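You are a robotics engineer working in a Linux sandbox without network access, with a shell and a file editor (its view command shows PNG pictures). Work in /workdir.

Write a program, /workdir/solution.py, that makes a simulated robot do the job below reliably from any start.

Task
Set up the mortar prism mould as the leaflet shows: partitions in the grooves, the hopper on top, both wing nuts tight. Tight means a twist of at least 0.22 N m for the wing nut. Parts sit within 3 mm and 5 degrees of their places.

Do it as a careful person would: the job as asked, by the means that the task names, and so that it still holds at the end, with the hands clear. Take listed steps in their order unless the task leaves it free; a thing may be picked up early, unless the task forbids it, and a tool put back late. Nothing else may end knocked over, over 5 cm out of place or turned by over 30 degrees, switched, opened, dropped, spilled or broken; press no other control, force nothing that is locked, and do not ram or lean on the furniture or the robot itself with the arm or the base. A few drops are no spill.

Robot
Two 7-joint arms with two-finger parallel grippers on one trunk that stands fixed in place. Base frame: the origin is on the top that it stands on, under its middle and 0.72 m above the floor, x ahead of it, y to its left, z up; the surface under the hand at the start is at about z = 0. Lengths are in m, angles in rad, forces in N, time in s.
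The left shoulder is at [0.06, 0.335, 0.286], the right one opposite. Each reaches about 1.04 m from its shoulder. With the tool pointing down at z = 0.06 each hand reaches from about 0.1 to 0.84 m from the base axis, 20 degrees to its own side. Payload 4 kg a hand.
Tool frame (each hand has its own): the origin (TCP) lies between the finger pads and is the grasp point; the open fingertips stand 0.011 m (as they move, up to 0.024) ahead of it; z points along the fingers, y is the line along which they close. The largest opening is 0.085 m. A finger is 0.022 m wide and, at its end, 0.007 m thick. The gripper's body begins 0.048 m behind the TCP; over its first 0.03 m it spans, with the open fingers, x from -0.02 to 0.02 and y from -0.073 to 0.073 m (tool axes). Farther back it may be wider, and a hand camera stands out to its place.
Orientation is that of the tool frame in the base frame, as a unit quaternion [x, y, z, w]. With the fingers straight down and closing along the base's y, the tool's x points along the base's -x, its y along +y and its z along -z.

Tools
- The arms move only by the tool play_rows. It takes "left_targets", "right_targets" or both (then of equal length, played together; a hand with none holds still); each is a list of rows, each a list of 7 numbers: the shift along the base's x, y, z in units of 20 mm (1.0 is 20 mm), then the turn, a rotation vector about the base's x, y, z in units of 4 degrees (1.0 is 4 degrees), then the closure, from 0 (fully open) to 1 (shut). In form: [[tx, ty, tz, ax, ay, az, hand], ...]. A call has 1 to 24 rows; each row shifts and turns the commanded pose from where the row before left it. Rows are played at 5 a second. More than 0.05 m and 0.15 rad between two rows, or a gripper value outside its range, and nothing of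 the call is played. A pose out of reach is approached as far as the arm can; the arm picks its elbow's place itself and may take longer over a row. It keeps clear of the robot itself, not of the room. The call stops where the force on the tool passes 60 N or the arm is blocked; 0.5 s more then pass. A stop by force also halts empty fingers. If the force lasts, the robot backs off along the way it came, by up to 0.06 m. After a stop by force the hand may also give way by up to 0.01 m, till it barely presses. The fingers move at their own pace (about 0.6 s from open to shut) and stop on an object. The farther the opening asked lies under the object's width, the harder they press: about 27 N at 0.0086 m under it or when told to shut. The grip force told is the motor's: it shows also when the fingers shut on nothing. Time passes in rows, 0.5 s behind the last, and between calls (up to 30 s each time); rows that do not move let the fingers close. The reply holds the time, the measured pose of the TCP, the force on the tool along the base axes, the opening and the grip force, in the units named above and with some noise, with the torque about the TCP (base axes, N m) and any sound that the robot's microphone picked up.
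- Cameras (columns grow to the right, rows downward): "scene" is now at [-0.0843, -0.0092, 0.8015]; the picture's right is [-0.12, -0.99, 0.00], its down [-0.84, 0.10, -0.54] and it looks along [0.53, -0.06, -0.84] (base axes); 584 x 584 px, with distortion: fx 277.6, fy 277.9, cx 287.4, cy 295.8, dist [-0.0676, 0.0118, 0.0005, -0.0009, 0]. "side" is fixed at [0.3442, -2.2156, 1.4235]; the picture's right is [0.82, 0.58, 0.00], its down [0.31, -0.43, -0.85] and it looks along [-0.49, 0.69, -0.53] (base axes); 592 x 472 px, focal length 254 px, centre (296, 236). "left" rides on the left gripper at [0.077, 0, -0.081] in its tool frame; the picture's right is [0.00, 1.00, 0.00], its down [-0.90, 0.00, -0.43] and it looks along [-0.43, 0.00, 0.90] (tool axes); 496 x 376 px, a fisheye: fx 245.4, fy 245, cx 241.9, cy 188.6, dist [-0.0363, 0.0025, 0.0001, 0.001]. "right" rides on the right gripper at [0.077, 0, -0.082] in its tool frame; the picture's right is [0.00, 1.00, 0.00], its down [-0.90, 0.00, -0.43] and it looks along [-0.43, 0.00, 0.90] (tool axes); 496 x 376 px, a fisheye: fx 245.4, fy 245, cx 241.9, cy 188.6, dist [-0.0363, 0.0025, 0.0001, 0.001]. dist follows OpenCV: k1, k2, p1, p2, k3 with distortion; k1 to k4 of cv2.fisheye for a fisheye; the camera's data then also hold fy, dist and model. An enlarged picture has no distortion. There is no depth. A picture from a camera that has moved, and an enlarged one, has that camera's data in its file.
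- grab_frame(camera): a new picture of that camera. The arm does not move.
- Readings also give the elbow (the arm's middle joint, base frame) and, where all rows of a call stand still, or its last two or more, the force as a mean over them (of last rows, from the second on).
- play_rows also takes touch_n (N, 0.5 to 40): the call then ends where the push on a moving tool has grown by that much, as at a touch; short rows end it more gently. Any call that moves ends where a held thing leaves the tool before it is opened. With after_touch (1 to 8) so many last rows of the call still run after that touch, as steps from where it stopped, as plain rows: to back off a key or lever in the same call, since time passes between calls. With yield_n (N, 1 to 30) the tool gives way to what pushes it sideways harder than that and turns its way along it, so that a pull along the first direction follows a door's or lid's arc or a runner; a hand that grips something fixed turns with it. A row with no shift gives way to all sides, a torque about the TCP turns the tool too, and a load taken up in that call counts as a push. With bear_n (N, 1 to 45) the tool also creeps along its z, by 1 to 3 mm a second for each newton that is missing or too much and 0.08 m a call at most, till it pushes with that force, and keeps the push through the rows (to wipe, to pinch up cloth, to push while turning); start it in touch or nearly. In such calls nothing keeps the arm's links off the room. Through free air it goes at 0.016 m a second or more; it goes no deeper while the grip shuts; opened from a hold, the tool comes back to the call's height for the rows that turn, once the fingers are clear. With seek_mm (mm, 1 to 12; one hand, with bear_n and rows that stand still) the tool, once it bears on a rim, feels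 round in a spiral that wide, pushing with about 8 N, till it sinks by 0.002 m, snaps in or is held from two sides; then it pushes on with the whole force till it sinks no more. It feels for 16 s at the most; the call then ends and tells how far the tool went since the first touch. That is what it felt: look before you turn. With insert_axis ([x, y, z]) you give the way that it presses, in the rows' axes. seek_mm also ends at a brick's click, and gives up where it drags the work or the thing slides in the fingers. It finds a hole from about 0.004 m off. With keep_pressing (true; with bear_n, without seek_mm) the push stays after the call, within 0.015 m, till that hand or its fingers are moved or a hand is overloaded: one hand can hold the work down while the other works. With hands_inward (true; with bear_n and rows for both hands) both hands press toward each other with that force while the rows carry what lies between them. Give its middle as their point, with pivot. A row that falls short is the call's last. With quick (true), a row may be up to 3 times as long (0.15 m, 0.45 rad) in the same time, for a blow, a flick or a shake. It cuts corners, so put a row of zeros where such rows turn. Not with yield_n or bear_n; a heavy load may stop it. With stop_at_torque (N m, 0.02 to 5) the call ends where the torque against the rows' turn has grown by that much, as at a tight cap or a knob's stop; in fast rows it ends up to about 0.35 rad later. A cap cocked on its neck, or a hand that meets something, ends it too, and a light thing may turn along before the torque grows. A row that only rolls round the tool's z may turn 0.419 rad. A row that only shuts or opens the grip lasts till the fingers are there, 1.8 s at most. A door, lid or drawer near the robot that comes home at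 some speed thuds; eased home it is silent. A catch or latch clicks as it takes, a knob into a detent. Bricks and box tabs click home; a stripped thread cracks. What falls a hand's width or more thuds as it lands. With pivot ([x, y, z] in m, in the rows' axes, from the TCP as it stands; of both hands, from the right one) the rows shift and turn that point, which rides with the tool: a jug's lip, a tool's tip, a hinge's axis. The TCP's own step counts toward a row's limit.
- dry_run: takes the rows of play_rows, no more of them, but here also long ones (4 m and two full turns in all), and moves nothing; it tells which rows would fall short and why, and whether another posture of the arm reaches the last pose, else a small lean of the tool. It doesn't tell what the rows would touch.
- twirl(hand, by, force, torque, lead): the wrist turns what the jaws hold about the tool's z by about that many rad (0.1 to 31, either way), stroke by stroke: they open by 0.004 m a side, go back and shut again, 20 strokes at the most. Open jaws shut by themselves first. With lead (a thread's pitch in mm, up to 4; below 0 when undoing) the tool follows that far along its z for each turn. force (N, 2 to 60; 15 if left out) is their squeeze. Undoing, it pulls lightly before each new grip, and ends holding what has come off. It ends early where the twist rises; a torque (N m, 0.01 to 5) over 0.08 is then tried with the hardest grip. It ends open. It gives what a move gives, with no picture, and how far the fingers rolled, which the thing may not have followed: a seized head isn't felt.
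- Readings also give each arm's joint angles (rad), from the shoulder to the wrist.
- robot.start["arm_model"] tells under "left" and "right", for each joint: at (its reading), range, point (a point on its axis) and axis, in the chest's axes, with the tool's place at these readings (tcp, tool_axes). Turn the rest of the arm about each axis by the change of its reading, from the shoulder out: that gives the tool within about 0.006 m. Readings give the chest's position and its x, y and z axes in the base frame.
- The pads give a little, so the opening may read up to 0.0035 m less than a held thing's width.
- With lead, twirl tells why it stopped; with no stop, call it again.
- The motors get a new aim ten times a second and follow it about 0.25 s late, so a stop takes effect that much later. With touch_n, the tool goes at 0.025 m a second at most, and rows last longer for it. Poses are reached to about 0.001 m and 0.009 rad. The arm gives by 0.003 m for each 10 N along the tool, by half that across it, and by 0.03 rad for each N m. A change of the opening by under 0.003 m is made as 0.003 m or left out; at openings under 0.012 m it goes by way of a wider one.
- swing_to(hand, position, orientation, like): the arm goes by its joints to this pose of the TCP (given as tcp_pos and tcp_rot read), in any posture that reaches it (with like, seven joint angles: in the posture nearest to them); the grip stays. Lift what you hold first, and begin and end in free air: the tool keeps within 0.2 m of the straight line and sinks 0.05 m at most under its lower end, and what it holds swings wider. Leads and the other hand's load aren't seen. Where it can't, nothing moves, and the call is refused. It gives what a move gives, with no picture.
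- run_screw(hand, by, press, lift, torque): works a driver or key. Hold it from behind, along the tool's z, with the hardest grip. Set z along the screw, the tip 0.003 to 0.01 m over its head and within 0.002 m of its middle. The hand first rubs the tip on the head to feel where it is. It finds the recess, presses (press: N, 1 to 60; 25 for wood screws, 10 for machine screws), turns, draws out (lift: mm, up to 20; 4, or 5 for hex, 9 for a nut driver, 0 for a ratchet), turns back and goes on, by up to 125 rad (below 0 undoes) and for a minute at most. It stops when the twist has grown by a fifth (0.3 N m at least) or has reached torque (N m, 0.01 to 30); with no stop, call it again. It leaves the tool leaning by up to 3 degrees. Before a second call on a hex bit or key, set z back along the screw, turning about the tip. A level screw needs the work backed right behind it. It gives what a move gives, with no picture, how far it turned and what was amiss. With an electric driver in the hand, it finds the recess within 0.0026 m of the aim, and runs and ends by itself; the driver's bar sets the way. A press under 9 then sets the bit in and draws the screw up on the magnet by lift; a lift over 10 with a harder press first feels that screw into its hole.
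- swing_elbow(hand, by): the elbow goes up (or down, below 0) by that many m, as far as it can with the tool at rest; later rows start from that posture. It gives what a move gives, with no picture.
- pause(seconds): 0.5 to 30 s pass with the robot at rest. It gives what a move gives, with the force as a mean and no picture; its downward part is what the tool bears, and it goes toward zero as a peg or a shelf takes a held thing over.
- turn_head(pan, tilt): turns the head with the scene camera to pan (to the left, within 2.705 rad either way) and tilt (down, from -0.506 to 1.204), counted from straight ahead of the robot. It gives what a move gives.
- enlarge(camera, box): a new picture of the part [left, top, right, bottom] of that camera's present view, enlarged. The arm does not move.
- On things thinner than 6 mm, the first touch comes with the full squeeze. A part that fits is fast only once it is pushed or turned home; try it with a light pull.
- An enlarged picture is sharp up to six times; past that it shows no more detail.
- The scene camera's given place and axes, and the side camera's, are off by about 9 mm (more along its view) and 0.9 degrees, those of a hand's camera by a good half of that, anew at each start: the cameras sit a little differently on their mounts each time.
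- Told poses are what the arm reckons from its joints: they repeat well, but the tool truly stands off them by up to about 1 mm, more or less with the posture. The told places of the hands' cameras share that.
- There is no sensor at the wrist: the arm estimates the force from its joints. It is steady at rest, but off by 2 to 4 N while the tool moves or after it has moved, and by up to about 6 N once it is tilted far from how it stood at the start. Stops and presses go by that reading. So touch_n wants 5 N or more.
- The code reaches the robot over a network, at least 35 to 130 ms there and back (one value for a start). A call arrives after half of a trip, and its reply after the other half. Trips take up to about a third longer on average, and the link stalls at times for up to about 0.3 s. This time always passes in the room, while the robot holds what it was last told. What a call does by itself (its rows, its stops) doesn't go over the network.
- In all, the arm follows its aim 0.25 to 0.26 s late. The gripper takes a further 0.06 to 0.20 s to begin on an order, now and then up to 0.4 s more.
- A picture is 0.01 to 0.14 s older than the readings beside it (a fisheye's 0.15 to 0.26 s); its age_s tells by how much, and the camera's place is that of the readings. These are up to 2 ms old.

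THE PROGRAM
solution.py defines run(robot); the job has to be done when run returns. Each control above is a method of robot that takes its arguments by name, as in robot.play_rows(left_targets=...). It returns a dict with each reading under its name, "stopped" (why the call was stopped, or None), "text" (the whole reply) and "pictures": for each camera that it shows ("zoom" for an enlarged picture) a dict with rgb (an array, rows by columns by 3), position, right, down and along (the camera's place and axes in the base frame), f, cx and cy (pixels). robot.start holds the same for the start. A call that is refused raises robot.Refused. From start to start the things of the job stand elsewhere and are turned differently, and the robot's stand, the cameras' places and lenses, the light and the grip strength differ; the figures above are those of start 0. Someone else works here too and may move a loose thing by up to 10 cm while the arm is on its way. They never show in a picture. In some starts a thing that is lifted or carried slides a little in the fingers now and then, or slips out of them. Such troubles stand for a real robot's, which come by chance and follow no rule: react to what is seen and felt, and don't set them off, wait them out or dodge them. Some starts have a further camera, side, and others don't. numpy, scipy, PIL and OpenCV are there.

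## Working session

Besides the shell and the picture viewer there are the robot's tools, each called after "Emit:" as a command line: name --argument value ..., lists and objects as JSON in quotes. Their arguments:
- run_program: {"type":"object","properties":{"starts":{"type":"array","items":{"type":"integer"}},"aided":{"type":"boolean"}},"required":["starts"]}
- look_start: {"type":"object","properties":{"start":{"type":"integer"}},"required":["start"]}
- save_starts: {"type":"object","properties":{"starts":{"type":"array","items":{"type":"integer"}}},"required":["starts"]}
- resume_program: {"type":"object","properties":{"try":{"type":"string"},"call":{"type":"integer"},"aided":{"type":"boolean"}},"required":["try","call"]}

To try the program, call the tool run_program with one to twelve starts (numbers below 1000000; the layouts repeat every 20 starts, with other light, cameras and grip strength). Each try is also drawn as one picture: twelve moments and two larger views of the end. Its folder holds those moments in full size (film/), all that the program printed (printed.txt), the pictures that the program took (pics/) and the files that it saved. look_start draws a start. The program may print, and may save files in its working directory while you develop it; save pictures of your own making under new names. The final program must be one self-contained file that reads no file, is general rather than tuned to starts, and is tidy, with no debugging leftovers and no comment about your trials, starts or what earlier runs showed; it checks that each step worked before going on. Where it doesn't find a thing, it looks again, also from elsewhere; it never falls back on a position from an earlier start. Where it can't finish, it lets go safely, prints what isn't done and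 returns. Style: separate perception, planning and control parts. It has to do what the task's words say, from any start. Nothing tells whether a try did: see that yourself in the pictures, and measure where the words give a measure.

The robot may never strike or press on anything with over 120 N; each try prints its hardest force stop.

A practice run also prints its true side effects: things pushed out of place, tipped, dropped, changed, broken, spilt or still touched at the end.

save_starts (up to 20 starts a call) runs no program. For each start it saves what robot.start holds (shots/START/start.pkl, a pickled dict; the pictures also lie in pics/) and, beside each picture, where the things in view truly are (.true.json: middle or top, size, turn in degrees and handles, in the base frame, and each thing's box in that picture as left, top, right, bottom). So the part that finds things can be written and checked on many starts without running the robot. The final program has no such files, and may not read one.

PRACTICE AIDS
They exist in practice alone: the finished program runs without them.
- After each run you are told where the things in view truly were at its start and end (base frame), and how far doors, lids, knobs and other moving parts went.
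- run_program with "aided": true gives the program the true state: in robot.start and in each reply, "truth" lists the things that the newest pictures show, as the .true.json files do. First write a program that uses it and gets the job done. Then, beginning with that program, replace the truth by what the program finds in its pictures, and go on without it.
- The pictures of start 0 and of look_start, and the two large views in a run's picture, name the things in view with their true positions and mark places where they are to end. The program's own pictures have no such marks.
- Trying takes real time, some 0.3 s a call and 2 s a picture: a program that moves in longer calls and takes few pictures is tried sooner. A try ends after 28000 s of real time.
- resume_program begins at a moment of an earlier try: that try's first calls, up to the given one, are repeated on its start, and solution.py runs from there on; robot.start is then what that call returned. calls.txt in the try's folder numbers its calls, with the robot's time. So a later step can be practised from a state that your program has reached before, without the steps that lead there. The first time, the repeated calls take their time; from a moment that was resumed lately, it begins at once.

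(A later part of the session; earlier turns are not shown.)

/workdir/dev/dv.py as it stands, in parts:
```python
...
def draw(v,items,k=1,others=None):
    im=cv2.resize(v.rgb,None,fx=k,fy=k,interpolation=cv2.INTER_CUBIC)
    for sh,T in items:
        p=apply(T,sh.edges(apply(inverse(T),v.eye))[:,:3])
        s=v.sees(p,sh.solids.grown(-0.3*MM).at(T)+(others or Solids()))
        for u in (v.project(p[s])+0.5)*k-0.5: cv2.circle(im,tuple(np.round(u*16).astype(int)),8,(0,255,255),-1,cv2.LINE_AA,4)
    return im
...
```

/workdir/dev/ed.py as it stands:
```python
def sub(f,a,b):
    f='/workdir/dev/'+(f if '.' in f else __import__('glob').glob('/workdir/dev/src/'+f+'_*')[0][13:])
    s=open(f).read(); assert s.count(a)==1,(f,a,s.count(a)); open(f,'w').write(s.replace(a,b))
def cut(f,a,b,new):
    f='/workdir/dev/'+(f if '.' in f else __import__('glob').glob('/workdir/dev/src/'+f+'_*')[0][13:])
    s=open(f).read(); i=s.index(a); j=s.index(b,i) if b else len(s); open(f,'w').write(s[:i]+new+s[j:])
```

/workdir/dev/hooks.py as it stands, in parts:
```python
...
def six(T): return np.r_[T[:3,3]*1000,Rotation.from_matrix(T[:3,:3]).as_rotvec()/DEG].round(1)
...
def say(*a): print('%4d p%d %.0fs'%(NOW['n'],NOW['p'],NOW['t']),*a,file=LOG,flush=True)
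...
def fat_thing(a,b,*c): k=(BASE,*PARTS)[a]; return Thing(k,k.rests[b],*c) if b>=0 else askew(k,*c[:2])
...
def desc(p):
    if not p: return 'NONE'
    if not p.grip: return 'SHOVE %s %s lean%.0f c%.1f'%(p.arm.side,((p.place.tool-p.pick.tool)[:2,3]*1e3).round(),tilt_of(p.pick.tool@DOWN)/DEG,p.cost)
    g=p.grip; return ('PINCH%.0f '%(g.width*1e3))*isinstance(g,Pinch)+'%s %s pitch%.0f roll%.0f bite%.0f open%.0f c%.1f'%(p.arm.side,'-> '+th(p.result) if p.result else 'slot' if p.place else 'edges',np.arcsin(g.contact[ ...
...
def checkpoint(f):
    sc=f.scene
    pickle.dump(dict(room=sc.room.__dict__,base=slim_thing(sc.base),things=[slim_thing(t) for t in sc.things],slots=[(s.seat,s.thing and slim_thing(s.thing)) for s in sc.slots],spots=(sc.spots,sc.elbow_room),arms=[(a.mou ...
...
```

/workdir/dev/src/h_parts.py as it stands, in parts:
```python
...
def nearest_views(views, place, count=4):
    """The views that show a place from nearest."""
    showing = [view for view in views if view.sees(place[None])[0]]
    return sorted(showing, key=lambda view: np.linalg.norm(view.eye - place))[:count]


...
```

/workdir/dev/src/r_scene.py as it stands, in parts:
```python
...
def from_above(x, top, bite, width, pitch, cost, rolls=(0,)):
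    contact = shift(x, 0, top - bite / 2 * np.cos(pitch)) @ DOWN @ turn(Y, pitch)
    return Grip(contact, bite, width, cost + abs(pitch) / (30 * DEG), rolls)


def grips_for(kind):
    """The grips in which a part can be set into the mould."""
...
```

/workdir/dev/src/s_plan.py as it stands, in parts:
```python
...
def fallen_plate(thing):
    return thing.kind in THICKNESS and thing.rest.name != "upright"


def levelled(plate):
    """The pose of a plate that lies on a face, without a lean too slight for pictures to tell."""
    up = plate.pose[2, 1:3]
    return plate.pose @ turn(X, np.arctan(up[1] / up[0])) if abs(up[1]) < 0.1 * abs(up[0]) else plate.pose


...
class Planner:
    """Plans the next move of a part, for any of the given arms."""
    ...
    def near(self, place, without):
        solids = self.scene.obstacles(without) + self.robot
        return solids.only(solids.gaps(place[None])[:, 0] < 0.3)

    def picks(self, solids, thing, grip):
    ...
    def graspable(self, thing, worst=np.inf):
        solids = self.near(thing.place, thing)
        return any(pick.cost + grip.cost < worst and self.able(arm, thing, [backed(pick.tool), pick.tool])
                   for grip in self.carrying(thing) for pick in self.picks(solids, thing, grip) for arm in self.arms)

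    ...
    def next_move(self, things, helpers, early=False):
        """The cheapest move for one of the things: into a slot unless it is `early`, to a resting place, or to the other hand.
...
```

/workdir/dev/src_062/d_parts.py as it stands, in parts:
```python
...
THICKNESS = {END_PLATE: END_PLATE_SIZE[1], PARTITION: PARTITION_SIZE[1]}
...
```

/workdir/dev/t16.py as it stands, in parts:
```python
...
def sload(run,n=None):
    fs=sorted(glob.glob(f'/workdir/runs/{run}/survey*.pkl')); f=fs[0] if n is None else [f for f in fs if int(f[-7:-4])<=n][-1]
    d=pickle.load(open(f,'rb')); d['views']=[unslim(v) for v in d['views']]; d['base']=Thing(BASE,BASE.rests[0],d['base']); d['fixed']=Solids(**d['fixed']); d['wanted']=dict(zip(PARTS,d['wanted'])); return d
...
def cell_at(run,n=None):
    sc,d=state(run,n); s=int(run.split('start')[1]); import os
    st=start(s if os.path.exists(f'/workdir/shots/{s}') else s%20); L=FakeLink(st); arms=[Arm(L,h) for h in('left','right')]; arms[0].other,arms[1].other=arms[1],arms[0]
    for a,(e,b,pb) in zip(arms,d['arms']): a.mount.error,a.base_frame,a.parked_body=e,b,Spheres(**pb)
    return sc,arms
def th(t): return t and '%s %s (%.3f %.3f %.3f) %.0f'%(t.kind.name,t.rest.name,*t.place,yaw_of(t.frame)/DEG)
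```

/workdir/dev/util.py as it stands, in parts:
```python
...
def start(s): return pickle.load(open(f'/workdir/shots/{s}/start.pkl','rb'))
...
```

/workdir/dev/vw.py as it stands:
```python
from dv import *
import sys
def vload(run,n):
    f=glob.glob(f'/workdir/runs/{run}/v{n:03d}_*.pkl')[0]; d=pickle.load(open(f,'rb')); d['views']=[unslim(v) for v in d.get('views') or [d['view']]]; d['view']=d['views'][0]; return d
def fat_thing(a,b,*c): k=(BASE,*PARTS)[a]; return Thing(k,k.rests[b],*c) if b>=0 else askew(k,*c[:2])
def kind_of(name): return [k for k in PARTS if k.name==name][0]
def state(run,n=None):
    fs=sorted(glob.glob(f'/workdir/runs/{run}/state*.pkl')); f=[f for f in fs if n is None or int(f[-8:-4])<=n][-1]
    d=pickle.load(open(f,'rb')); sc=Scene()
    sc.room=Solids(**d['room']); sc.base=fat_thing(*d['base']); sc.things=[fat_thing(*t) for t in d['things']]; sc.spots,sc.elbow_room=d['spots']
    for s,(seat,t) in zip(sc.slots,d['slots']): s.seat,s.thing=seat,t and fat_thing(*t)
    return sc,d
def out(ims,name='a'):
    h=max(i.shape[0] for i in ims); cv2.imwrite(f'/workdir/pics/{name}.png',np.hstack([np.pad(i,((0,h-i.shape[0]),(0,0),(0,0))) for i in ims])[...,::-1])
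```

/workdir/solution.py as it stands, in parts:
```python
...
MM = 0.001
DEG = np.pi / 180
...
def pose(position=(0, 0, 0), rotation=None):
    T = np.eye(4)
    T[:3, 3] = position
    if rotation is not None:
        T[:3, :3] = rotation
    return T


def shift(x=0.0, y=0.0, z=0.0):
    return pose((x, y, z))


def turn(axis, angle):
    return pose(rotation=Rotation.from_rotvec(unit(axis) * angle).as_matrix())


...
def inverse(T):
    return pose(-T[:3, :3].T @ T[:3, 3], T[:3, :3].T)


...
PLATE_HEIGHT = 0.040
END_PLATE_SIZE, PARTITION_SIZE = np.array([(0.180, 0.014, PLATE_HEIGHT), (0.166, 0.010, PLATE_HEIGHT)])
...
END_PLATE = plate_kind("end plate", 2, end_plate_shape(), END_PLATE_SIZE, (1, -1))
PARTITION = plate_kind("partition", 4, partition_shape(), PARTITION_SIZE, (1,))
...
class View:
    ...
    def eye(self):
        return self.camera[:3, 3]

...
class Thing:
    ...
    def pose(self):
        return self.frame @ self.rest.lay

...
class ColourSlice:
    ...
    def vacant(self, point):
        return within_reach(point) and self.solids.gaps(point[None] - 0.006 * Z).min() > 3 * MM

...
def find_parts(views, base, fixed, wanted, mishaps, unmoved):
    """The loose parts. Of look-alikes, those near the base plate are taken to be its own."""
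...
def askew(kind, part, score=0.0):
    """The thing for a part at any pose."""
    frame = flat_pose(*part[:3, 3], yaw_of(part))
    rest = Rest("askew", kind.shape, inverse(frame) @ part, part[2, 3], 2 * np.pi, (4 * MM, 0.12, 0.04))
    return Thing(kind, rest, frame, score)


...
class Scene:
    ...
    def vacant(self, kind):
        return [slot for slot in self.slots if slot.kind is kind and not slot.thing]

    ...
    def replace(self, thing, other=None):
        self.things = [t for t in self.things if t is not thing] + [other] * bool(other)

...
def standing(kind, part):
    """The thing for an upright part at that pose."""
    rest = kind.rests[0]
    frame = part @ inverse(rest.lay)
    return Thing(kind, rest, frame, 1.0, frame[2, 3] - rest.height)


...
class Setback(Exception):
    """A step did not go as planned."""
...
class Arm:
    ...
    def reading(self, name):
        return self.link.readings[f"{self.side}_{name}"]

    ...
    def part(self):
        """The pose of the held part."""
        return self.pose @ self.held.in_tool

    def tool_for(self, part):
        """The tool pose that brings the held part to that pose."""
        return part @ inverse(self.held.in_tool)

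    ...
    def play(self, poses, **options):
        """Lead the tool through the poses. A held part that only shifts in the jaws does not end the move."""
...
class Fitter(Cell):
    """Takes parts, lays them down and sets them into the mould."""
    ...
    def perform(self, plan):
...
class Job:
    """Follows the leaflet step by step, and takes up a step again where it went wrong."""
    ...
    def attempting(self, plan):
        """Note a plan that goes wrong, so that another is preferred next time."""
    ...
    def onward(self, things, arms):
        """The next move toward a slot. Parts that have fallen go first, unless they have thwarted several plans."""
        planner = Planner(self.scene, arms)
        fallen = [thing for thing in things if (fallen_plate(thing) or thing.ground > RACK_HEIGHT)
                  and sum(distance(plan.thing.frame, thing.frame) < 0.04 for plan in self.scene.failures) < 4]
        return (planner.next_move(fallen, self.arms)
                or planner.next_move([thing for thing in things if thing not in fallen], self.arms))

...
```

```bash
cd /workdir/dev; export OMP_NUM_THREADS=1; cat > cycle.py <<'E'
LIMIT=1250; CY={'n':0,'v':'A','e':np.eye(4),'real':2,'r':None}
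def truth(*a): pass
def lead(arm, entry):
    r=CY['r']
    if CY['n']%3==0: CY['err']=(r.uniform(-1.5,1.5),r.uniform(-1.5,1.5),r.uniform(-2,2)); CY['order']=r.permutation(3)
    v=CY['v']='ABC'[CY['order'][CY['n']%3]]; CY['n']+=1
    far = -np.sign(arm.pose[:3, 0] @ entry[:3, 0])
    ex,ef,en=CY['err']; say('VARIANT',v,np.round(CY['err'],1))
    entry=entry@shift(far*ex*MM,(ef+en)/2*MM,0)@turn(Z,far*(ef-en)/166)
    corner = shift(far * PARTITION_SIZE[0] / 2, 0, -PLATE_HEIGHT / 2)
    def tool(ahead, aside, depth, dip, wag):
        there = shift(far * ahead * MM, aside * MM, -depth * MM) @ turn(Z, wag * DEG) @ turn(Y, far * dip * DEG)
        return arm.tool_for(entry @ corner @ there @ inverse(corner))
    dips=[tool(-6, 0, depth, dip, 0) for depth, dip in ((-3, 0), (-3, 0), (1, 1.6), (6, 3.3), (6, 3.3))]
    if v=='A':
        waves = np.sin(np.arange(1, 21) * np.pi / 4)
        arm.play(dips + [tool(ahead, 2 * wave, 6, 3.3, 0) for ahead, wave in zip(np.linspace(-3, 2, 16), waves)])
        say('   nosed',six(inverse(entry)@arm.part),arm.force,arm.reading('moment'))
        arm.play([tool(2, 0, 6, dip, 0.9 * wave) for dip, wave in zip(np.linspace(2.2, 0, 20), waves)] + [tool(0, 0, 8, 0, 0)] * 2)
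    else:
        phases=np.arange(1,25)*np.pi/4; fading=np.linspace(1,.2,24); waves=fading*np.sin(phases)
        arm.play(dips + [tool(ahead, 3 * wave, 6, 3.3, 0) for ahead, wave in zip(np.linspace(-2, 1, 24), waves)])
        say('   nosed',six(inverse(entry)@arm.part),arm.force,arm.reading('moment'))
        arm.play([tool(1, 0, 6, dip, 0.9 * wave) for dip, wave in zip(np.linspace(2.2, 0, 20), np.sin(phases))] + [tool(0, 0, 8, 0, 0)] * 2)
        if v=='C':
            arm.play([tool(0,4*a*np.sin(t),8,0,far*4*a*(np.sin(t)-np.cos(t))/2.9) for a,t in zip(fading,phases)]+[tool(0,0,8,0,0)]*2)
Fitter.lead_into_grooves=staticmethod(lead)
_confirm=Fitter.confirm
def confirm(self,arm,slot,part):
    if slot.kind is not PARTITION: return _confirm(self,arm,slot,part)
    try: r=_confirm(self,arm,slot,part)
    except Lost:
        say('RESULT',CY['v'],'miss',self.scene.steps[1].index(slot))
        if CY['real']>0: CY['real']-=1; raise
        self.scene.replace(None,askew(PARTITION,part) if part[2,3]>.036 else standing(PARTITION,part)); CY['fast']=None
        raise Setback('miss')
    say('RESULT',CY['v'],'ok',self.scene.steps[1].index(slot)); CY['good']=CY.get('good',0)+1
    if CY['good']%4 or not self.scene.vacant(PARTITION):
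        t,slot.thing=slot.thing,None; self.scene.replace(None,t); CY['fast']=(t,arm)
    return r
Fitter.confirm=confirm
_insert=Fitter.insert
def insert(self,arm,slot,goal):
    try: _insert(self,arm,slot,goal)
    except Setback as e:
        if slot.kind is PARTITION: say('RESULT',CY['v'],'out',e)
        raise
Fitter.insert=insert
_advance=Job.advance
def advance(self):
    f,CY['fast']=CY.get('fast'),None
    if NOW['t']>LIMIT-110 and not any(a.held for a in self.arms): raise RuntimeError('enough')
    if f:
        plan=self.onward([f[0]],[f[1]])
        if plan:
            checkpoint(self.fitter)
            with self.attempting(plan): return self.fitter.perform(plan)
    return _advance(self)
Job.advance=advance
Job.clear_the_way=lambda self: None
MOST_SETBACKS_IN_A_ROW=100
_run0=run
def run(robot):
    CY['r']=np.random.default_rng(int(np.asarray(robot.start['pictures']['scene']['rgb']).sum())); _run0(robot)
E
./build.sh hooks.py layouts.py inject.py cycle.py; python3 -m py_compile ../solution.py; python3 - <<'E'
from t16 import *
s=sload('065_start303',41); sc,arms=cell_at('065_start303')
sc.things=find_parts(s['views'],s['base'],s['fixed'],s['wanted'],s['mishaps'],[fat_thing(*t) for t in s['unmoved']])
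print([th(t) for t in sc.things if t.kind is END_PLATE])
t=[t for t in sc.things if t.kind is END_PLATE]
print([fallen_plate(x) for x in t]); print(desc(Planner(sc,arms).next_move(t,arms)))
E
grep -n "def next_move" -A32 src/s_plan.py
```

```text
['end plate askew (0.287 0.058 0.059) 1']
[True]
NONE
348:    def next_move(self, things, helpers, early=False):
349-        """The cheapest move for one of the things: into a slot unless it is `early`, to a resting place, or to the other hand.
350-
351-        Each way of moving comes with the least that it can cost, and with a surcharge for the moves that must follow it.
352-        """
353-        ways = [(0, 0, self.into_slot, [] if early else things),
354-                (4.5, 0.5, lambda thing: self.staging(thing, helpers), things),
355-                (7, 5, lambda thing: self.taking(thing, edge_grips(thing.kind)), list(filter(fallen_plate, things))),
356-                (8, 6.5, self.freeing, [thing for thing in things if thing.kind in SMALL_PARTS]),
357-                (14, 11, self.shoving, [] if early else things)]
358-        best = None
359-        for self.narrow, (least, surcharge, way, suited) in itertools.product((False, True), ways):
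360-            for thing in suited:
361-                plan = way(thing) if not best or best.cost > least + NARROW_COST * self.narrow + 2 else None
362-                if plan:
363-                    plan.cost += surcharge + NARROW_COST * self.narrow
364-                best = cheapest([best, plan])
365-        return best
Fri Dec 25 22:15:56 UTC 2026
```

```bash
cd /workdir/dev; export OMP_NUM_THREADS=1; sed -n 60,347p src/s_plan.py; sed -n 140,252p src/r_scene.py
```

```text
    """One arm takes a thing in a grip, and sets it into a slot or lays it down as `result`.

    With no place, it hands the thing over. With no grip, it pushes the thing from the pick to the place.
    """

    def __init__(self, arm, thing, grip, pick, place, cost):
        self.arm, self.thing, self.grip, self.pick, self.place, self.cost = arm, thing, grip, pick, place, cost
        self.slot, self.result = None, None


def fallen_plate(thing):
    return thing.kind in THICKNESS and thing.rest.name != "upright"


def levelled(plate):
    """The pose of a plate that lies on a face, without a lean too slight for pictures to tell."""
    up = plate.pose[2, 1:3]
    return plate.pose @ turn(X, np.arctan(up[1] / up[0])) if abs(up[1]) < 0.1 * abs(up[0]) else plate.pose


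def cheapest(plans):
    return min((plan for plan in plans if plan), key=lambda plan: plan.cost, default=None)


class Planner:
    """Plans the next move of a part, for any of the given arms."""

    def __init__(self, scene, arms):
        self.scene, self.arms, self.narrow = scene, arms, False
        x, y, z = arms[0].kinematics.shoulder
        self.robot = TRUNK + union(cylinder(x, side * y, 0.05, 0, z + 0.06) for side in (-1, 1))

    def able(self, arm, thing, poses):
        """Whether the arm can lead its tool through the poses while the other arm is parked."""
        solids = BENCH + self.scene.obstacles(thing)
        router = Router(arm.kinematics, solids, arm.other.parked_body, gripper_spheres(0.03))
        if self.narrow:
            router.narrow()
        return len(router.postures(poses[0], poses[1:])) > 0

    def near(self, place, without):
        solids = self.scene.obstacles(without) + self.robot
        return solids.only(solids.gaps(place[None])[:, 0] < 0.3)

    def picks(self, solids, thing, grip):
        part = levelled(thing) if fallen_plate(thing) else thing.pose
        for S in symmetries(thing.kind, flips=True):
            lean = tilt_of(part @ S @ grip.tool @ DOWN) if grip.across else tilt_of(part @ S)
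            if thing.kind in THICKNESS and lean > MOST_LEAN:
                continue
            for roll in grip.rolls[:None if thing.rest.name == "upright" else 7]:
                stance = find_stance(solids, part @ S, grip, roll, backed)
                if stance:
                    yield stance
                    if stance.cost < roll_cost(roll) + 0.5 and not self.narrow:
                        break

    def strain(self, arm, pick, place, turning=False):
        """The cost of reaching far, of turning the wrist far or near to its limit, and of doing again what went wrong."""
        shoulder = arm.kinematics.shoulder
        rolls = [wrap(yaw_of(T) - np.arctan2(*(T[:2, 3] - shoulder[:2])[::-1])) for T in (pick, place)]
        reach = sum(np.linalg.norm(T[:2, 3] - shoulder[:2]) for T in (pick, place))
        at_hand = distance(backed(pick), arm.pose) < 0.03 and angle_between(pick, arm.pose) < 0.2
        wrist = 0.15 * abs(rolls[0] - rolls[1]) + 0.1 * sum(np.abs(rolls)) + turning * abs(wrap(rolls[1] - STROKE / 2))
        failed = sum((plan.arm is arm) + 2 * (angle_between(plan.pick.tool, pick) < 0.15)
                     for plan in self.scene.failures if distance(plan.pick.tool, pick) < 0.03)
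        return 2 * reach + distance(pick, place) + wrist + failed - 0.5 * at_hand

    def placing(self, solids, goal, grip):
        """The stance for setting a part down at the goal, or None."""
        if grip.tipped is None:
            return find_stance(solids, goal, grip, 0, lifted)
        tool, opening = goal @ grip.tipped @ grip.tool, grip.width + (5 * MM if grip.across else 0.012)
        hand, poses = gripper_spheres(opening), [tool, backed(tool, 0.02), backed(tool), lifted(tool, 0.02)]
        centres = apply(tool, hand.centres)
        low = centres[centres[:, 2] - hand.radii < CLUTTER_HEIGHT]
        if body_gap(solids, hand, poses).min() < AMPLE_GAP or self.scene.bare_round(low) < 0.015:
            return None
        return Stance(tool, opening, backed)

    def transfer(self, thing, grips, goals, depth=0.0, turning=False):
        """The cheapest way to bring a thing to one of the goals and to turn it there, or None."""
        at_pick, at_place = self.near(thing.place, thing), self.near(goals[0][:3, 3], thing)

        @functools.cache
        def can_pick(arm, pick):
            return self.able(arm, thing, [backed(pick.tool), pick.tool, lifted(pick.tool)])

        @functools.cache
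        def can_place(arm, place):
            then = stroke(place.tool) if turning else [place.way(place.tool)]
            return self.able(arm, thing, [lifted(place.tool, APPROACH + depth), place.tool, *then])

        best = None
        for grip in sorted(grips, key=lambda grip: grip.cost):
            if best and best.cost < grip.cost + 1.2:
                break
            places = [place for place in (self.placing(at_place, goal, grip) for goal in goals) if place]
            plans = [Transfer(arm, thing, grip, pick, place,
                              grip.cost + pick.cost + place.cost + self.strain(arm, pick.tool, place.tool, turning))
                     for pick in (self.picks(at_pick, thing, grip) if places else ())
                     for place in places for arm in self.arms]
            plans = sorted((plan for plan in plans if not best or plan.cost < best.cost), key=lambda plan: plan.cost)
            best = next((p for p in plans if can_pick(p.arm, p.pick) and can_place(p.arm, p.place)), best)
        return best

    def into_slot(self, thing):
        """The transfer of a thing into a vacant slot, or None."""
        kind, plans = thing.kind, []
        if thing.rest.name != "upright" and kind is not HOPPER:
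            return None
        for slot in self.scene.vacant(kind)[:1 if kind is PARTITION else 2]:
            turns = [turn(Z, yaw) for yaw in np.arange(8) * np.pi / 4] if kind is NUT else symmetries(kind)
            goals = [self.scene.seat(slot) @ S for S in turns]
            plans.append(self.transfer(thing, grips_for(kind), goals, slot.depth, kind is NUT))
            if plans[-1]:
                plans[-1].slot = slot
        return cheapest(plans)

    @staticmethod
    def carrying(thing):
        """The grips in which a thing can be carried to a resting place."""
        return (tipping_grips if thing.kind in SMALL_PARTS and thing.rest.name != "upright" else grips_for)(thing.kind)

    def graspable(self, thing, worst=np.inf):
        solids = self.near(thing.place, thing)
        return any(pick.cost + grip.cost < worst and self.able(arm, thing, [backed(pick.tool), pick.tool])
                   for grip in self.carrying(thing) for pick in self.picks(solids, thing, grip) for arm in self.arms)

    def resting_places(self, thing, rest):
        """The thing as it could rest on the bare bench or base plate; handy places first."""
        scene, solids = self.scene, self.scene.obstacles(thing)
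        seats = np.array([scene.seat(slot)[:3, 3] for slot in scene.vacant(thing.kind)[:1] if thing.kind is not PARTITION]
                         or [scene.base.place])
        spots, room = scene.spots[scene.elbow_room > 0.045], scene.elbow_room[scene.elbow_room > 0.045]
        way = np.linalg.norm(spots - seats[0], axis=1) + 0.5 * np.linalg.norm(spots - thing.place, axis=1)
        reach = {arm: np.linalg.norm((spots - arm.kinematics.shoulder)[:, :2], axis=1) for arm in (self.arms[0], self.arms[0].other)}
        cramped = sum(np.maximum(0.24 - away, 0) for away in reach.values()) + np.maximum(0.2 - spots[:, 0], 0)
        far = np.maximum(np.min([reach[arm] for arm in self.arms], axis=0) - 0.65, 0)
        spots = spots[np.argsort(way + 3 * (cramped + far) - 4 * np.minimum(room, 0.08))]
        gap = 0.045 if thing.kind in SMALL_PARTS else 0.025
        tried = []
        for spot in [scene.base.place] * (thing.kind is END_PLATE) + list(spots):
            if not within_reach(spot) or any(np.linalg.norm(spot - other) < 0.04 for other in tried):
                continue
            tried.append(spot)
            ground = ground_at(scene.base, spot)
            standing_out = solids.only(solids.corners()[..., 2].max(axis=1) > ground + MM)
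            for yaw in yaw_of(thing.frame) + np.array([0, 1, -1, 2, -2, 3, -3, 4]) * np.pi / 4:
                there = Thing(thing.kind, rest, flat_pose(*spot[:2], ground + rest.lowest, yaw), 1.0, ground)
                if standing_out.gaps(there.points).min() > gap and (ground or scene.bare_round(there.points) > 0.025):
                    yield there
            if len(tried) > 60:
                return

    def staging(self, thing, helpers):
        """A transfer to a resting place from which the helpers can set the thing into its slot, or None."""
        turns = symmetries(thing.kind) if thing.kind is SLEEVE else [np.eye(4)]
        for there in self.resting_places(thing, thing.kind.rests[0]) if self.graspable(thing) else ():
            plan = self.transfer(thing, self.carrying(thing), [there.pose @ S for S in turns])
            sequel = plan and Planner(self.scene.supposing(thing, there).when_due(thing.kind), helpers).into_slot(there)
            if sequel:
                plan.result, plan.cost = there, plan.cost + sequel.cost
                return plan
        return None

    def putting_away(self, arm, thing, grip):
        """The transfers that lay a thing, as the arm holds it, in a resting place."""
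        flat = grip.across and thing.kind in THICKNESS
        for there in self.resting_places(thing, thing.rest if isinstance(grip, Pinch) else thing.kind.rests[flat]):
            if flat and (there.pose @ grip.tool)[2, 2] > 0:
                there = askew(thing.kind, there.pose @ HALF_TURN)
            place = self.placing(self.near(there.place, thing), there.pose, grip)
            if place and self.able(arm, thing, [lifted(place.tool), place.tool, place.way(place.tool)]):
                plan = Transfer(arm, thing, grip, None, place, place.cost)
                plan.result = there
                yield plan

    def freeing(self, thing):
        """A transfer that fetches a small part out of a tight place, or None."""
        taking = self.taking(thing, pinches(thing.kind))
        if not taking:
            return None
        held = askew(thing.kind, taking.pick.tool @ inverse(taking.grip.tool))
        plan = next(Planner(self.scene.supposing(thing, None), [taking.arm]).putting_away(taking.arm, held, taking.grip), None)
        if plan:
            plan.thing, plan.pick, plan.cost = thing, taking.pick, taking.cost
        return plan

    def pushing(self, thing, heading, length):
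        """The move in which the shut fingers push a thing that far along the x of a level frame, or None."""
        solids, hand, by = self.near(thing.place, thing), gripper_spheres(0), length * heading[:3, 0]
        rear = apply(inverse(heading), thing.points)[:, 0].min()
        floor = max(thing.points[:, 2].min(), 0) + 2.5 * MM
        leans = [(0, 0), *itertools.product((20, 35, 45), range(0, 360, 45))]
        for (lean, bearing), spin in itertools.product(leans, np.arange(4) * np.pi / 2):
            slant = turn(turn(Z, bearing * DEG)[:3, 0], lean * DEG)
            tool = heading @ shift(rear - 0.016) @ slant @ DOWN @ turn(Z, spin) @ shift(0, 0, -tip_ahead(0))
            tool = lifted(tool, floor - (apply(tool, hand.centres)[:, 2] - hand.radii).min())
            start, end = (Stance(T, 0, backed) for T in (tool, moved(tool, by + 0.008 * unit(by))))
            way_in, way_on = through([backed(tool), tool], 0.015), through([tool, end.tool, backed(end.tool)], 0.015)
            if body_gap(solids + thing.solids, hand, way_in).min() > 2 * MM < body_gap(solids, hand, way_on).min():
                plans = [Transfer(arm, thing, None, start, end, 10 * length + lean / 30 + self.strain(arm, tool, end.tool))
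                         for arm in self.arms if self.able(arm, thing, [backed(tool), tool, end.tool])]
                if plans:
                    return cheapest(plans)
        return None

    def shoving(self, thing):
        """The move that pushes a thing along the bench to where it can be taken, or None."""
        kind, solids, plans = thing.kind, self.near(thing.place, thing), []
        rest = kind.rests[1] if fallen_plate(thing) else thing.rest
        for yaw, length in itertools.product(np.arange(4) * np.pi / 2, (0.04, 0.08, 0.13)):
            heading = flat_pose(*thing.place, yaw_of(thing.frame) + yaw)
            there = Thing(kind, rest, moved(flat_pose(*thing.place, yaw_of(thing.frame)), length * heading[:3, 0]))
            if thing.points[:, 2].min() > 0.02 or overlap(there, solids) or not within_reach(there.place):
                continue
            then = Planner(self.scene.supposing(thing, there), self.arms)
            sequel = then.taking(there, edge_grips(kind) if fallen_plate(thing) else self.carrying(there))
            plan = sequel and self.pushing(thing, heading, length)
            if plan:
                plan.cost += sequel.cost / 2
                plans.append(plan)
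        return cheapest(plans)

    def tightening(self, slot):
        """The transfer that takes a nut on its stud and only turns it, or None."""
        scene = copy.copy(self.scene)
        scene.steps = [[other for other in step if other is not slot] for step in scene.steps]
        solids = Planner(scene, self.arms).near(slot.thing.place, None)
        grip = grips_for(NUT)[0]
        nut = standing(NUT, flat_pose(*self.scene.seat(slot)[:2, 3], SLEEVE_TOP + MM, yaw_of(slot.thing.pose)))
        plans = [Transfer(arm, nut, grip, pick, pick, self.strain(arm, pick.tool, pick.tool, True))
                 for pick in self.picks(solids, nut, grip) for arm in self.arms]
        for plan in plans:
            plan.slot = slot
        return cheapest(p for p in plans if self.able(p.arm, None, [backed(p.pick.tool), p.pick.tool, *stroke(p.pick.tool)]))

    def taking(self, thing, grips):
        """The cheapest transfer that only takes a thing, or None."""
        solids, best = self.near(thing.place, thing), None
        for grip in sorted(grips, key=lambda grip: grip.cost):
            if best and best.cost < grip.cost + 3:
                break
            plans = [Transfer(arm, thing, grip, pick, None, grip.cost + pick.cost / 2 + self.strain(arm, pick.tool, pick.tool))
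                     for pick in self.picks(solids, thing, grip) for arm in self.arms]
            best = cheapest([best] + [p for p in plans if (not best or p.cost < best.cost)
                                      and self.able(p.arm, thing, [backed(p.pick.tool), p.pick.tool, lifted(p.pick.tool)])])
        return best

    def loosenings(self, thing):
        """The transfers that take a plate by an end; first by the one that juts out over the bare bench."""
        if thing.kind not in THICKNESS or thing.place[2] > PLATE_HEIGHT + RACK_HEIGHT:
            return []
        plans = [self.taking(thing, [grip for grip in end_grips(thing.kind) if grip.contact[0, 3] * side > 0]) for side in (-1, 1)]
        return sorted(filter(None, plans), key=lambda plan: plan.cost - 600 * self.scene.bareness(plan.pick.tool[:3, 3]))

    def taking_over(self, giver, tool, links):
        """The other arm's transfer for the plate that the giver holds out, with its tool and links there; or None."""
        taker, kind, solids = giver.other, giver.held.kind, BENCH + self.scene.obstacles()
        part, opening = tool @ giver.held.in_tool, round(THICKNESS[kind] + 0.018, 3)
        hand = gripper_spheres(opening) + gripper_spheres(THICKNESS[kind])
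        jaws = (gripper_spheres(PLATE_HEIGHT) + gripper_spheres(PLATE_HEIGHT + 0.012)).at(tool)
        router = Router(taker.kinematics, solids, links, gripper_spheres(opening))
        for grip in sorted(taking_grips(kind), key=lambda grip: grip.cost):
            for S in symmetries(PARTITION, flips=True):
                T = part @ S @ grip.tool
                if (T[2, 2] < -0.4 and sphere_gap(carried(hand, [T, backed(T, 0.03)]), hand.radii, jaws.centres, jaws.radii).min()
                        > HANDS_APART and len(router.postures(backed(T), [T]))):
                    if kind is END_PLATE and S[1, 1] < 0:
                        grip = Grip(HALF_TURN @ grip.contact, grip.bite, grip.width)
                    return Transfer(taker, standing(kind, T @ inverse(grip.tool)), grip, Stance(T, opening, backed), None, grip.cost)
        return None

    def offers(self, giver):
        """Tool poses at which the giver can hold out its plate, aslant, so that the other arm can take it by its faces."""
        side, (x, y, _) = np.sign(giver.kinematics.shoulder[1]), self.scene.base.place
        router = Router(giver.kinematics, BENCH + self.scene.obstacles(), Spheres([-X], 0), giver.hand())
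        for aside, height, ahead, yaw in itertools.product((0.22, -0.22, 0), (0.14, 0.19), (0.03, 0.1), (0, np.pi)):
            part = shift(x + ahead, y + aside, height) @ turn(X, -side * OFFER_TILT) @ DOWN @ turn(Z, yaw)
            roll = np.arcsin(giver.held.in_tool[2, 2]) * np.sign(giver.held.in_tool[1, 2])
            tool = part @ turn(X, roll / 2)
            postures = router.postures(tool, [backed(tool)]) if router.hand_gap([tool])[0] > 0.03 else ()
            if len(postures):
                centres, radii, _ = link_spheres(giver.kinematics, postures[:1])
                if self.taking_over(giver, tool, Spheres(centres[0], radii)):
                    yield tool

    return turns + [S @ turn(Y, np.pi) for S in turns if flips and kind not in (HOPPER, NUT)]


class Grip:
    """A way to hold a part. `contact` is the middle of the pads' touch, with the tool's axes, in the part's frame.

    The pads cover the length `bite` of the part, and `width` of it lies between them. Where the hand cannot
    set the part down upright, `tipped` stands it on its rim, so near upright that it rights itself when let go.
    """

    def __init__(self, contact, bite, width, cost=0.0, rolls=(0,)):
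        self.contact, self.bite, self.width, self.cost, self.rolls = contact, bite, width, cost, rolls
        self.tool, self.tipped = self.rolled(0), None

    @property
    def across(self):
        """Whether the jaws close along the part's z, as on the edges of a plate."""
        return bool(abs(self.contact[2, 1]) > 0.7)

    def rolled(self, roll):
        """The tool's pose; with a roll about the part's x, the closing jaws tip the part to suit them."""
        centre = pose(self.contact[:3, 3])
        tip = shift(0, 0, self.bite / 2 - tip_ahead(self.width))
        return centre @ turn(X, roll) @ inverse(centre) @ self.contact @ tip


def from_above(x, top, bite, width, pitch, cost, rolls=(0,)):
    contact = shift(x, 0, top - bite / 2 * np.cos(pitch)) @ DOWN @ turn(Y, pitch)
    return Grip(contact, bite, width, cost + abs(pitch) / (30 * DEG), rolls)


def grips_for(kind):
    """The grips in which a part can be set into the mould."""
    pitches = np.array([0, -12, 12, -25, 25, -35, 35]) * DEG
    if kind is HOPPER:
        return [from_above(x, HOPPER_HEIGHT, 0.018, 0.056, pitch, 120 * abs(x))
                for x in (0, -0.015, 0.015, -0.03, 0.03) for pitch in pitches[:5]]
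    if kind is SLEEVE:
        return [from_above(0, SLEEVE_HEIGHT / 2, bite, 2 * SLEEVE_RADIUS, pitch, 200 * (0.016 - bite))
                for bite in (0.016, 0.010) for pitch in (*pitches, -50 * DEG, 50 * DEG)]
    if kind is NUT:
        return [from_above(0, HUB_HEIGHT, 0.010, 2 * HUB_RADIUS, 0, 0)]
    rolls = np.array([0, -10, 10, -18, 18, -26, 26, -34, 34, -42, 42]) * DEG
    grips = [from_above(x, PLATE_HEIGHT / 2, bite, THICKNESS[kind], pitch, 120 * (abs(x) + 0.02 - bite), rolls)
             for x in ((0, -0.012, 0.012) if kind is PARTITION else (0,))
             for bite in (0.020, 0.014) for pitch in pitches]
    turned = [Grip(HALF_TURN @ grip.contact, grip.bite, grip.width, grip.cost, rolls) for grip in grips]
    return grips + turned * (kind is END_PLATE)


def edge_grips(kind):
    """Grips for a plate that lies on a face: across its whole width, with the tool rolled against it if need be."""
    half_thick, half_wide, grips = THICKNESS[kind] / 2, PLATE_HEIGHT / 2, []
    for x, pitch, roll, bite, face in itertools.product(
            (0.016, -0.016, 0, 0.03, -0.03), np.array([0, -12, 12]) * DEG, np.array([0, -3, 3, -6, 6, -15, 15, -28, 28]) * DEG,
            (2 * half_thick - 1.5 * MM, 6 * MM, 4 * MM), (np.eye(4), HALF_TURN)[:1 + (kind is END_PLATE)]):
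        sine, cosine = abs(np.sin(roll)), np.cos(roll)
        contact = (face @ turn(X, -np.pi / 2) @ shift(x) @ DOWN @ turn(X, roll) @ turn(Y, pitch)
                   @ shift(0, 0, half_wide * sine - half_thick * cosine + bite / 2))
        cost = 60 * abs(abs(x) - 0.016) + 4 * abs(pitch) + 6 * abs(roll) + 500 * (2 * half_thick - bite)
        grips.append(Grip(contact, bite, 2 * (half_wide * cosine + half_thick * sine), cost))
    return grips


def end_grips(kind):
    """Deep grips near the ends of a standing plate, where a pull has leverage."""
    return [from_above(x, PLATE_HEIGHT / 2, 0.024, THICKNESS[kind], pitch * DEG, 60 * (0.072 - abs(x)))
            for x in (0.072, -0.072, 0.055, -0.055, 0.04, -0.04) for pitch in (0, -12, 12, -25, 25, -35, 35)]


def taking_grips(kind):
    """Grips on the faces of a plate that the other hand holds out, off its middle to make room for both."""
    return [from_above(x, PLATE_HEIGHT / 2, 0.018, THICKNESS[kind], pitch * DEG, 120 * abs(x))
            for x in np.arange(-0.04, 0.041, 0.0025) for pitch in (0, -12, 12)]


def tipping_grips(kind):
    """Grips for a small part on its side: on the rims of its end faces or, for a sleeve, across its barrel."""
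    length, radius, middle = (HUB_HEIGHT, HUB_RADIUS, HUB_HEIGHT / 2) if kind is NUT else (SLEEVE_HEIGHT, SLEEVE_RADIUS, 0)
    axis, grips = shift(0, 0, middle) @ turn(X, np.pi / 2), []
    bite, rolls = 4 * MM, np.array([0, -8, 8, -16, 16])[:3 if kind is NUT else 5] * DEG
    for pitch in (0, -10, 10, -25, 25):
        off_the_wing = 4 * MM * np.sign(pitch) * (kind is NUT)
        contact = axis @ turn(Y, pitch * DEG) @ shift(off_the_wing, 0, bite / 2 - radius)
        grips += [Grip(contact @ side, bite, length, abs(pitch) / 20 + (kind is SLEEVE), rolls) for side in (np.eye(4), HALF_TURN)]
    for lean in (12, 0, 22) * (kind is SLEEVE):
        contact = shift(0, 0, 0.003) @ turn(Y, (90 - lean) * DEG) @ DOWN @ shift(0, 0, -0.001)
        grips += [Grip(contact @ side, 0.010, 2 * radius, abs(lean - 12) / 30, rolls) for side in (np.eye(4), HALF_TURN)]
    for grip in grips:
        out = -grip.tool[:3, 2]
        level = unit(out * (1, 1, 0))
        rim = pose((middle - length / 2) * Z - radius * level)
        grip.tipped = rim @ turn(np.cross(level, Z), TIPPING_TILT - np.arcsin(out[2])) @ inverse(rim)
    return grips


class Pinch(Grip):
    """A grip in which a small part is only fetched out of a tight place, and laid down as it lay."""


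@functools.cache
def pinches(kind):
    """Pinches from all sides: on a sleeve's barrel or end faces; on a nut's hub, both its wing tips or one wing."""
    if kind is SLEEVE:
        sites = [(shift(0, 0, z), 2 * SLEEVE_RADIUS, 0) for z in (0, 0.008)] + [(shift(0.007) @ ON_SIDE, SLEEVE_HEIGHT, 0)]
    else:
        sites = [(shift(0, 0, HUB_HEIGHT / 2) @ turn(Z, yaw), 2 * HUB_RADIUS, 0) for yaw in (0, -0.5, 0.5)]
        sites += [(shift(0, 0, 0.019) @ turn(Z, np.pi / 2), NUT_SPAN, 0.5), (shift(0.0172, 0, 0.0175), WING_THICKNESS, 0.5),
                  (shift(0, 0.006, HUB_HEIGHT / 2) @ ON_SIDE, HUB_HEIGHT, 0)]
    grips = [Pinch(site @ turn(Y, angle * DEG) @ side @ shift(aside), bite, width, cost + 100 * (abs(aside) + 0.01 - bite))
             for (site, width, cost), angle, side, aside, bite in itertools.product(
                 sites, range(0, 360, 15), (np.eye(4), HALF_TURN), (0, -0.007, 0.007), (0.01, 0.005))]
    return [grip for grip in grips if body_gap(kind.shape.solids, gripper_spheres(grip.width + 3 * MM), [grip.tool])[0] > -0.2 * MM]
```

```bash
cd /workdir/dev; export OMP_NUM_THREADS=1; python3 - <<'E'
from t16 import *
s=sload('065_start303',41); sc,arms=cell_at('065_start303')
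sc.things=find_parts(s['views'],s['base'],s['fixed'],s['wanted'],s['mishaps'],[fat_thing(*t) for t in s['unmoved']])
print([th(t) for t in sc.things]); print(th(sc.base)); print([th(s.thing) for s in sc.slots])
t=[t for t in sc.things if t.kind is END_PLATE][0]
print(t.pose.round(3)); print(levelled(t).round(3))
P=Planner(sc,arms); print(P.graspable(t))
so=P.near(t.place,t)
print(sum(1 for g in grips_for(END_PLATE) for p in P.picks(so,t,g)))
for x in s['truth'].values():
    if 'end plate' in x['name']: print(x['centre'],x['yaw'],x.get('tilt'))
v=nearest_views(s['views'],t.place,2); out([draw(x,[(END_PLATE.shape,t.pose)],1) for x in v])
E
```

```text
['end plate askew (0.287 0.058 0.059) 1', 'partition upright (0.441 0.299 0.019) -79', 'partition upright (0.269 0.381 0.019) -149', 'partition upright (0.289 0.273 0.025) 1', 'partition upright (0.288 0.186 0.023) -0', 'hopper upright (0.427 -0.369 -0.001) -1', 'sleeve upright (0.463 -0.089 0.013) -0', 'sleeve upright (0.444 0.146 0.013) 0', 'wing nut lying (0.430 0.018 0.009) -9', 'wing nut upright (0.201 -0.334 0.010) -4']
base upright (0.284 -0.092 0.000) 0
[None, None, None, None, None, None, None, None, None, None, None]
[[ 1.    -0.016 -0.003  0.287]
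 [ 0.016  1.     0.005  0.058]
 [ 0.003 -0.005  1.     0.059]
 [ 0.     0.     0.     1.   ]]
[[ 1.    -0.016 -0.003  0.287]
 [ 0.016  1.     0.005  0.058]
 [ 0.003 -0.005  1.     0.059]
 [ 0.     0.     0.     1.   ]]
False
0
[0.242, 0.065, 0.02] -93.0 0
[0.288, 0.098, 0.025] -90.0 0
[0.242, 0.065, 0.02] -93.0 0
[0.288, 0.098, 0.025] -90.0 0
[0.242, 0.065, 0.02] -93.0 0
[0.288, 0.098, 0.025] -90.0 0
[0.242, 0.065, 0.02] -93.0 0
[0.288, 0.098, 0.025] -90.0 0
[0.242, 0.065, 0.02] -93.0 0
[0.288, 0.098, 0.025] -90.0 0
[0.242, 0.065, 0.02] -93.0 0
[0.288, 0.098, 0.025] -90.0 0
[0.242, 0.065, 0.02] -93.0 0
[0.288, 0.098, 0.025] -90.0 0
[0.242, 0.065, 0.02] -93.0 0
[0.288, 0.098, 0.025] -90.0 0
[0.242, 0.065, 0.02] -93.0 0
[0.288, 0.098, 0.025] -90.0 0
[0.242, 0.065, 0.02] -93.0 0
[0.288, 0.098, 0.025] -90.0 0
[0.242, 0.065, 0.02] -93.0 0
[0.288, 0.098, 0.025] -90.0 0
[0.242, 0.065, 0.02] -93.0 0
[0.288, 0.098, 0.025] -90.0 0
[0.242, 0.065, 0.02] -93.0 0
[0.288, 0.098, 0.025] -90.0 0
[0.242, 0.065, 0.02] -93.0 0
[0.287, 0.059, 0.06] -89.0 0
[0.242, 0.065, 0.02] -93.0 0
[0.287, 0.059, 0.06] -89.0 0
[0.242, 0.065, 0.02] -93.0 0
[0.287, 0.059, 0.06] -89.0 0
[0.242, 0.065, 0.02] -93.0 0
[0.287, 0.059, 0.06] -89.0 0
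[0.242, 0.065, 0.02] -93.0 0
[0.287, 0.059, 0.06] -89.0 0
[0.242, 0.065, 0.02] -93.0 0
[0.287, 0.059, 0.06] -89.0 0
[0.242, 0.065, 0.02] -93.0 0
[0.287, 0.059, 0.06] -89.0 0
[0.242, 0.065, 0.02] -93.0 0
[0.287, 0.059, 0.06] -89.0 0
[0.242, 0.065, 0.02] -93.0 0
[0.287, 0.059, 0.06] -89.0 0
[0.242, 0.065, 0.02] -93.0 0
[0.287, 0.059, 0.06] -89.0 0
[0.242, 0.065, 0.02] -93.0 0
[0.287, 0.059, 0.06] -89.0 0
[0.242, 0.065, 0.02] -93.0 0
[0.287, 0.059, 0.06] -89.0 0
```

View /workdir/pics/a.png

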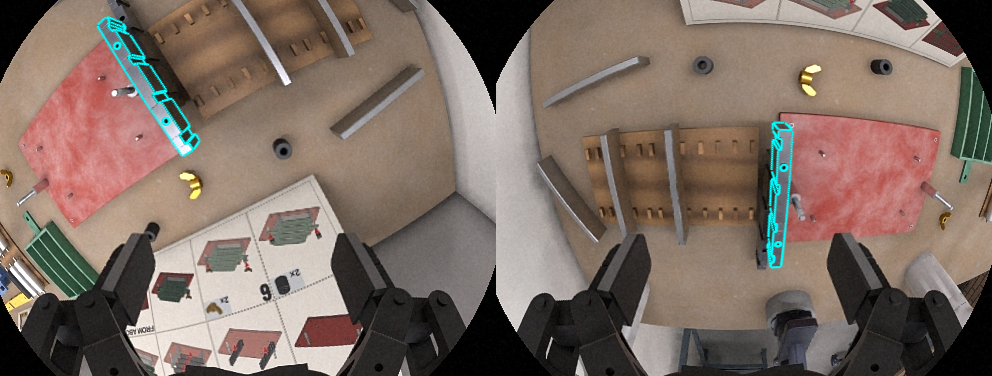

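```bash
cd /workdir/dev; export OMP_NUM_THREADS=1; python3 - <<'E'
from ed import *
sub('r','''    grips = [from_above(x, PLATE_HEIGHT / 2, bite, THICKNESS[kind], pitch, 120 * (abs(x) + 0.02 - bite), rolls)
             for x in ((0, -0.012, 0.012) if kind is PARTITION else (0,))
             for bite in (0.020, 0.014) for pitch in pitches]''','''    aside, dear = (0.012, 120) if kind is PARTITION else (0.019, 300)
    grips = [from_above(x, PLATE_HEIGHT / 2, bite, THICKNESS[kind], pitch, dear * abs(x) + 120 * (0.02 - bite), rolls)
             for x in (0, -aside, aside) for bite in (0.020, 0.014) for pitch in pitches]''')
E
python3 - <<'E'
from t16 import *
s=sload('065_start303',41); sc,arms=cell_at('065_start303')
sc.things=find_parts(s['views'],s['base'],s['fixed'],s['wanted'],s['mishaps'],[fat_thing(*t) for t in s['unmoved']])
t=[t for t in sc.things if t.kind is END_PLATE]
t0=time.time(); p=Planner(sc,arms).next_move(t,arms); print(desc(p),p and p.grip and p.grip.contact[:3,3],time.time()-t0)
E
cat t7.py | tail -32
```

```text
st(0.28,-0.09)eR x c10.8 [0.019 0.    0.01 ] 2.9249439239501953
    sc=Scene(); sc.base=Thing(BASE,BASE.rests[0],d['base']); vs=d['views'][2:]
    f=f'/tmp/scene{s}.pkl'
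    if not os.path.exists(f):
        m=BenchMap(vs); sc.map_room(m,0.005); th=find_parts(vs,sc.base,sc.fixed(),sc.wanted(),[])
        sp=m.elbow_room(union(t.solids for t in th if t.kind in(HOPPER,SLEEVE,NUT)))
        pickle.dump((sc.room.__dict__,[(PARTS.index(t.kind),*((t.kind.rests.index(t.rest),t.frame) if t.rest in t.kind.rests else (-1,t.pose)),t.score,t.ground) for t in th],sp),open(f,'wb'))
    r,th,sp=pickle.load(open(f,'rb')); sc.room=Solids(**r); sc.things=[Thing(PARTS[a],PARTS[a].rests[b],*c) if b>=0 else askew(PARTS[a],*c[:2]) for a,b,*c in th]; sc.spots,sc.elbow_room=sp
    for a,sg in zip(arms,(1,-1)):
        T=flat_pose(sc.base.place[0],sc.base.place[1]+sg*.4,.3,0)@DOWN
        q=Router(a.kinematics,sc.room,Spheres([(9,9,9)],0),gripper_spheres(.085)).postures(T)[0]
        c,r,_=link_spheres(a.kinematics,q[None]); a.parked_body=Spheres(c[0],r)+gripper_spheres(.085).at(T)
    return sc,arms
def desc(p):
    if not p: return 'NONE'
    if not p.grip: return 'SHOVE %s %s lean%.0f c%.1f'%(p.arm.side,((p.place.tool-p.pick.tool)[:2,3]*1e3).round(),tilt_of(p.pick.tool@DOWN)/DEG,p.cost)
    g=p.grip; pit=np.arcsin(g.contact[0,2])/DEG; roll=np.arcsin(p.pick.tool[2,1])/DEG
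    return ('PINCH%.0f '%(g.width*1e3))*isinstance(g,Pinch)+('st(%.2f,%.2f)'%tuple(p.result.place[:2]) if p.result else '')+'%s%s'%(p.thing.kind.name[0],p.arm.side[0].upper())+(' p%.0f'%pit)*int(abs(pit)>1)+(' r%.0f'%roll)*int(abs(roll)>4)+(' b')*int(g.bite in(.014,.01) and p.thing.kind is not NUT)+(' x')*int(abs(g.contact[0,3])>.001)+(' c%.1f'%p.cost)*int(p.cost>(7 if p.result else 4))
if __name__=='__main__':
  for s in map(int,sys.argv[1:]):
    sc,arms=cell(s); P=Planner(sc,arms); out=[]; t0=time.time()
    for t in list(sc.things):
        if t.kind in (SLEEVE,NUT) and not Planner(sc.when_due(t.kind),arms).graspable(t,2.5):
            p=Planner(sc,arms).next_move([t],arms,True); out.append('early '+(desc(p) if p else 'NONE'))
            if p: sc.replace(t,p.result)
    for kind in PARTS:
        while sc.vacant(kind) and len(out)<22:
            cand=[t for t in sc.things if t.kind is kind]
            p=Planner(sc,arms).next_move(cand,arms)
            if not p or not p.place: out.append(('EDGES ' if p else 'NONE ')+kind.name); sc.replace(p.thing if p else cand[0]); sl=sc.vacant(kind)[0]; sl.thing=standing(kind,sc.seat(sl)); continue
            out.append(desc(p)); sc.replace(p.thing,p.result)
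            if not p.result: p.slot.thing=standing(kind,sc.seat(p.slot))
    print(s,'%.0fs'%(time.time()-t0),'|'.join(out),flush=True)
```

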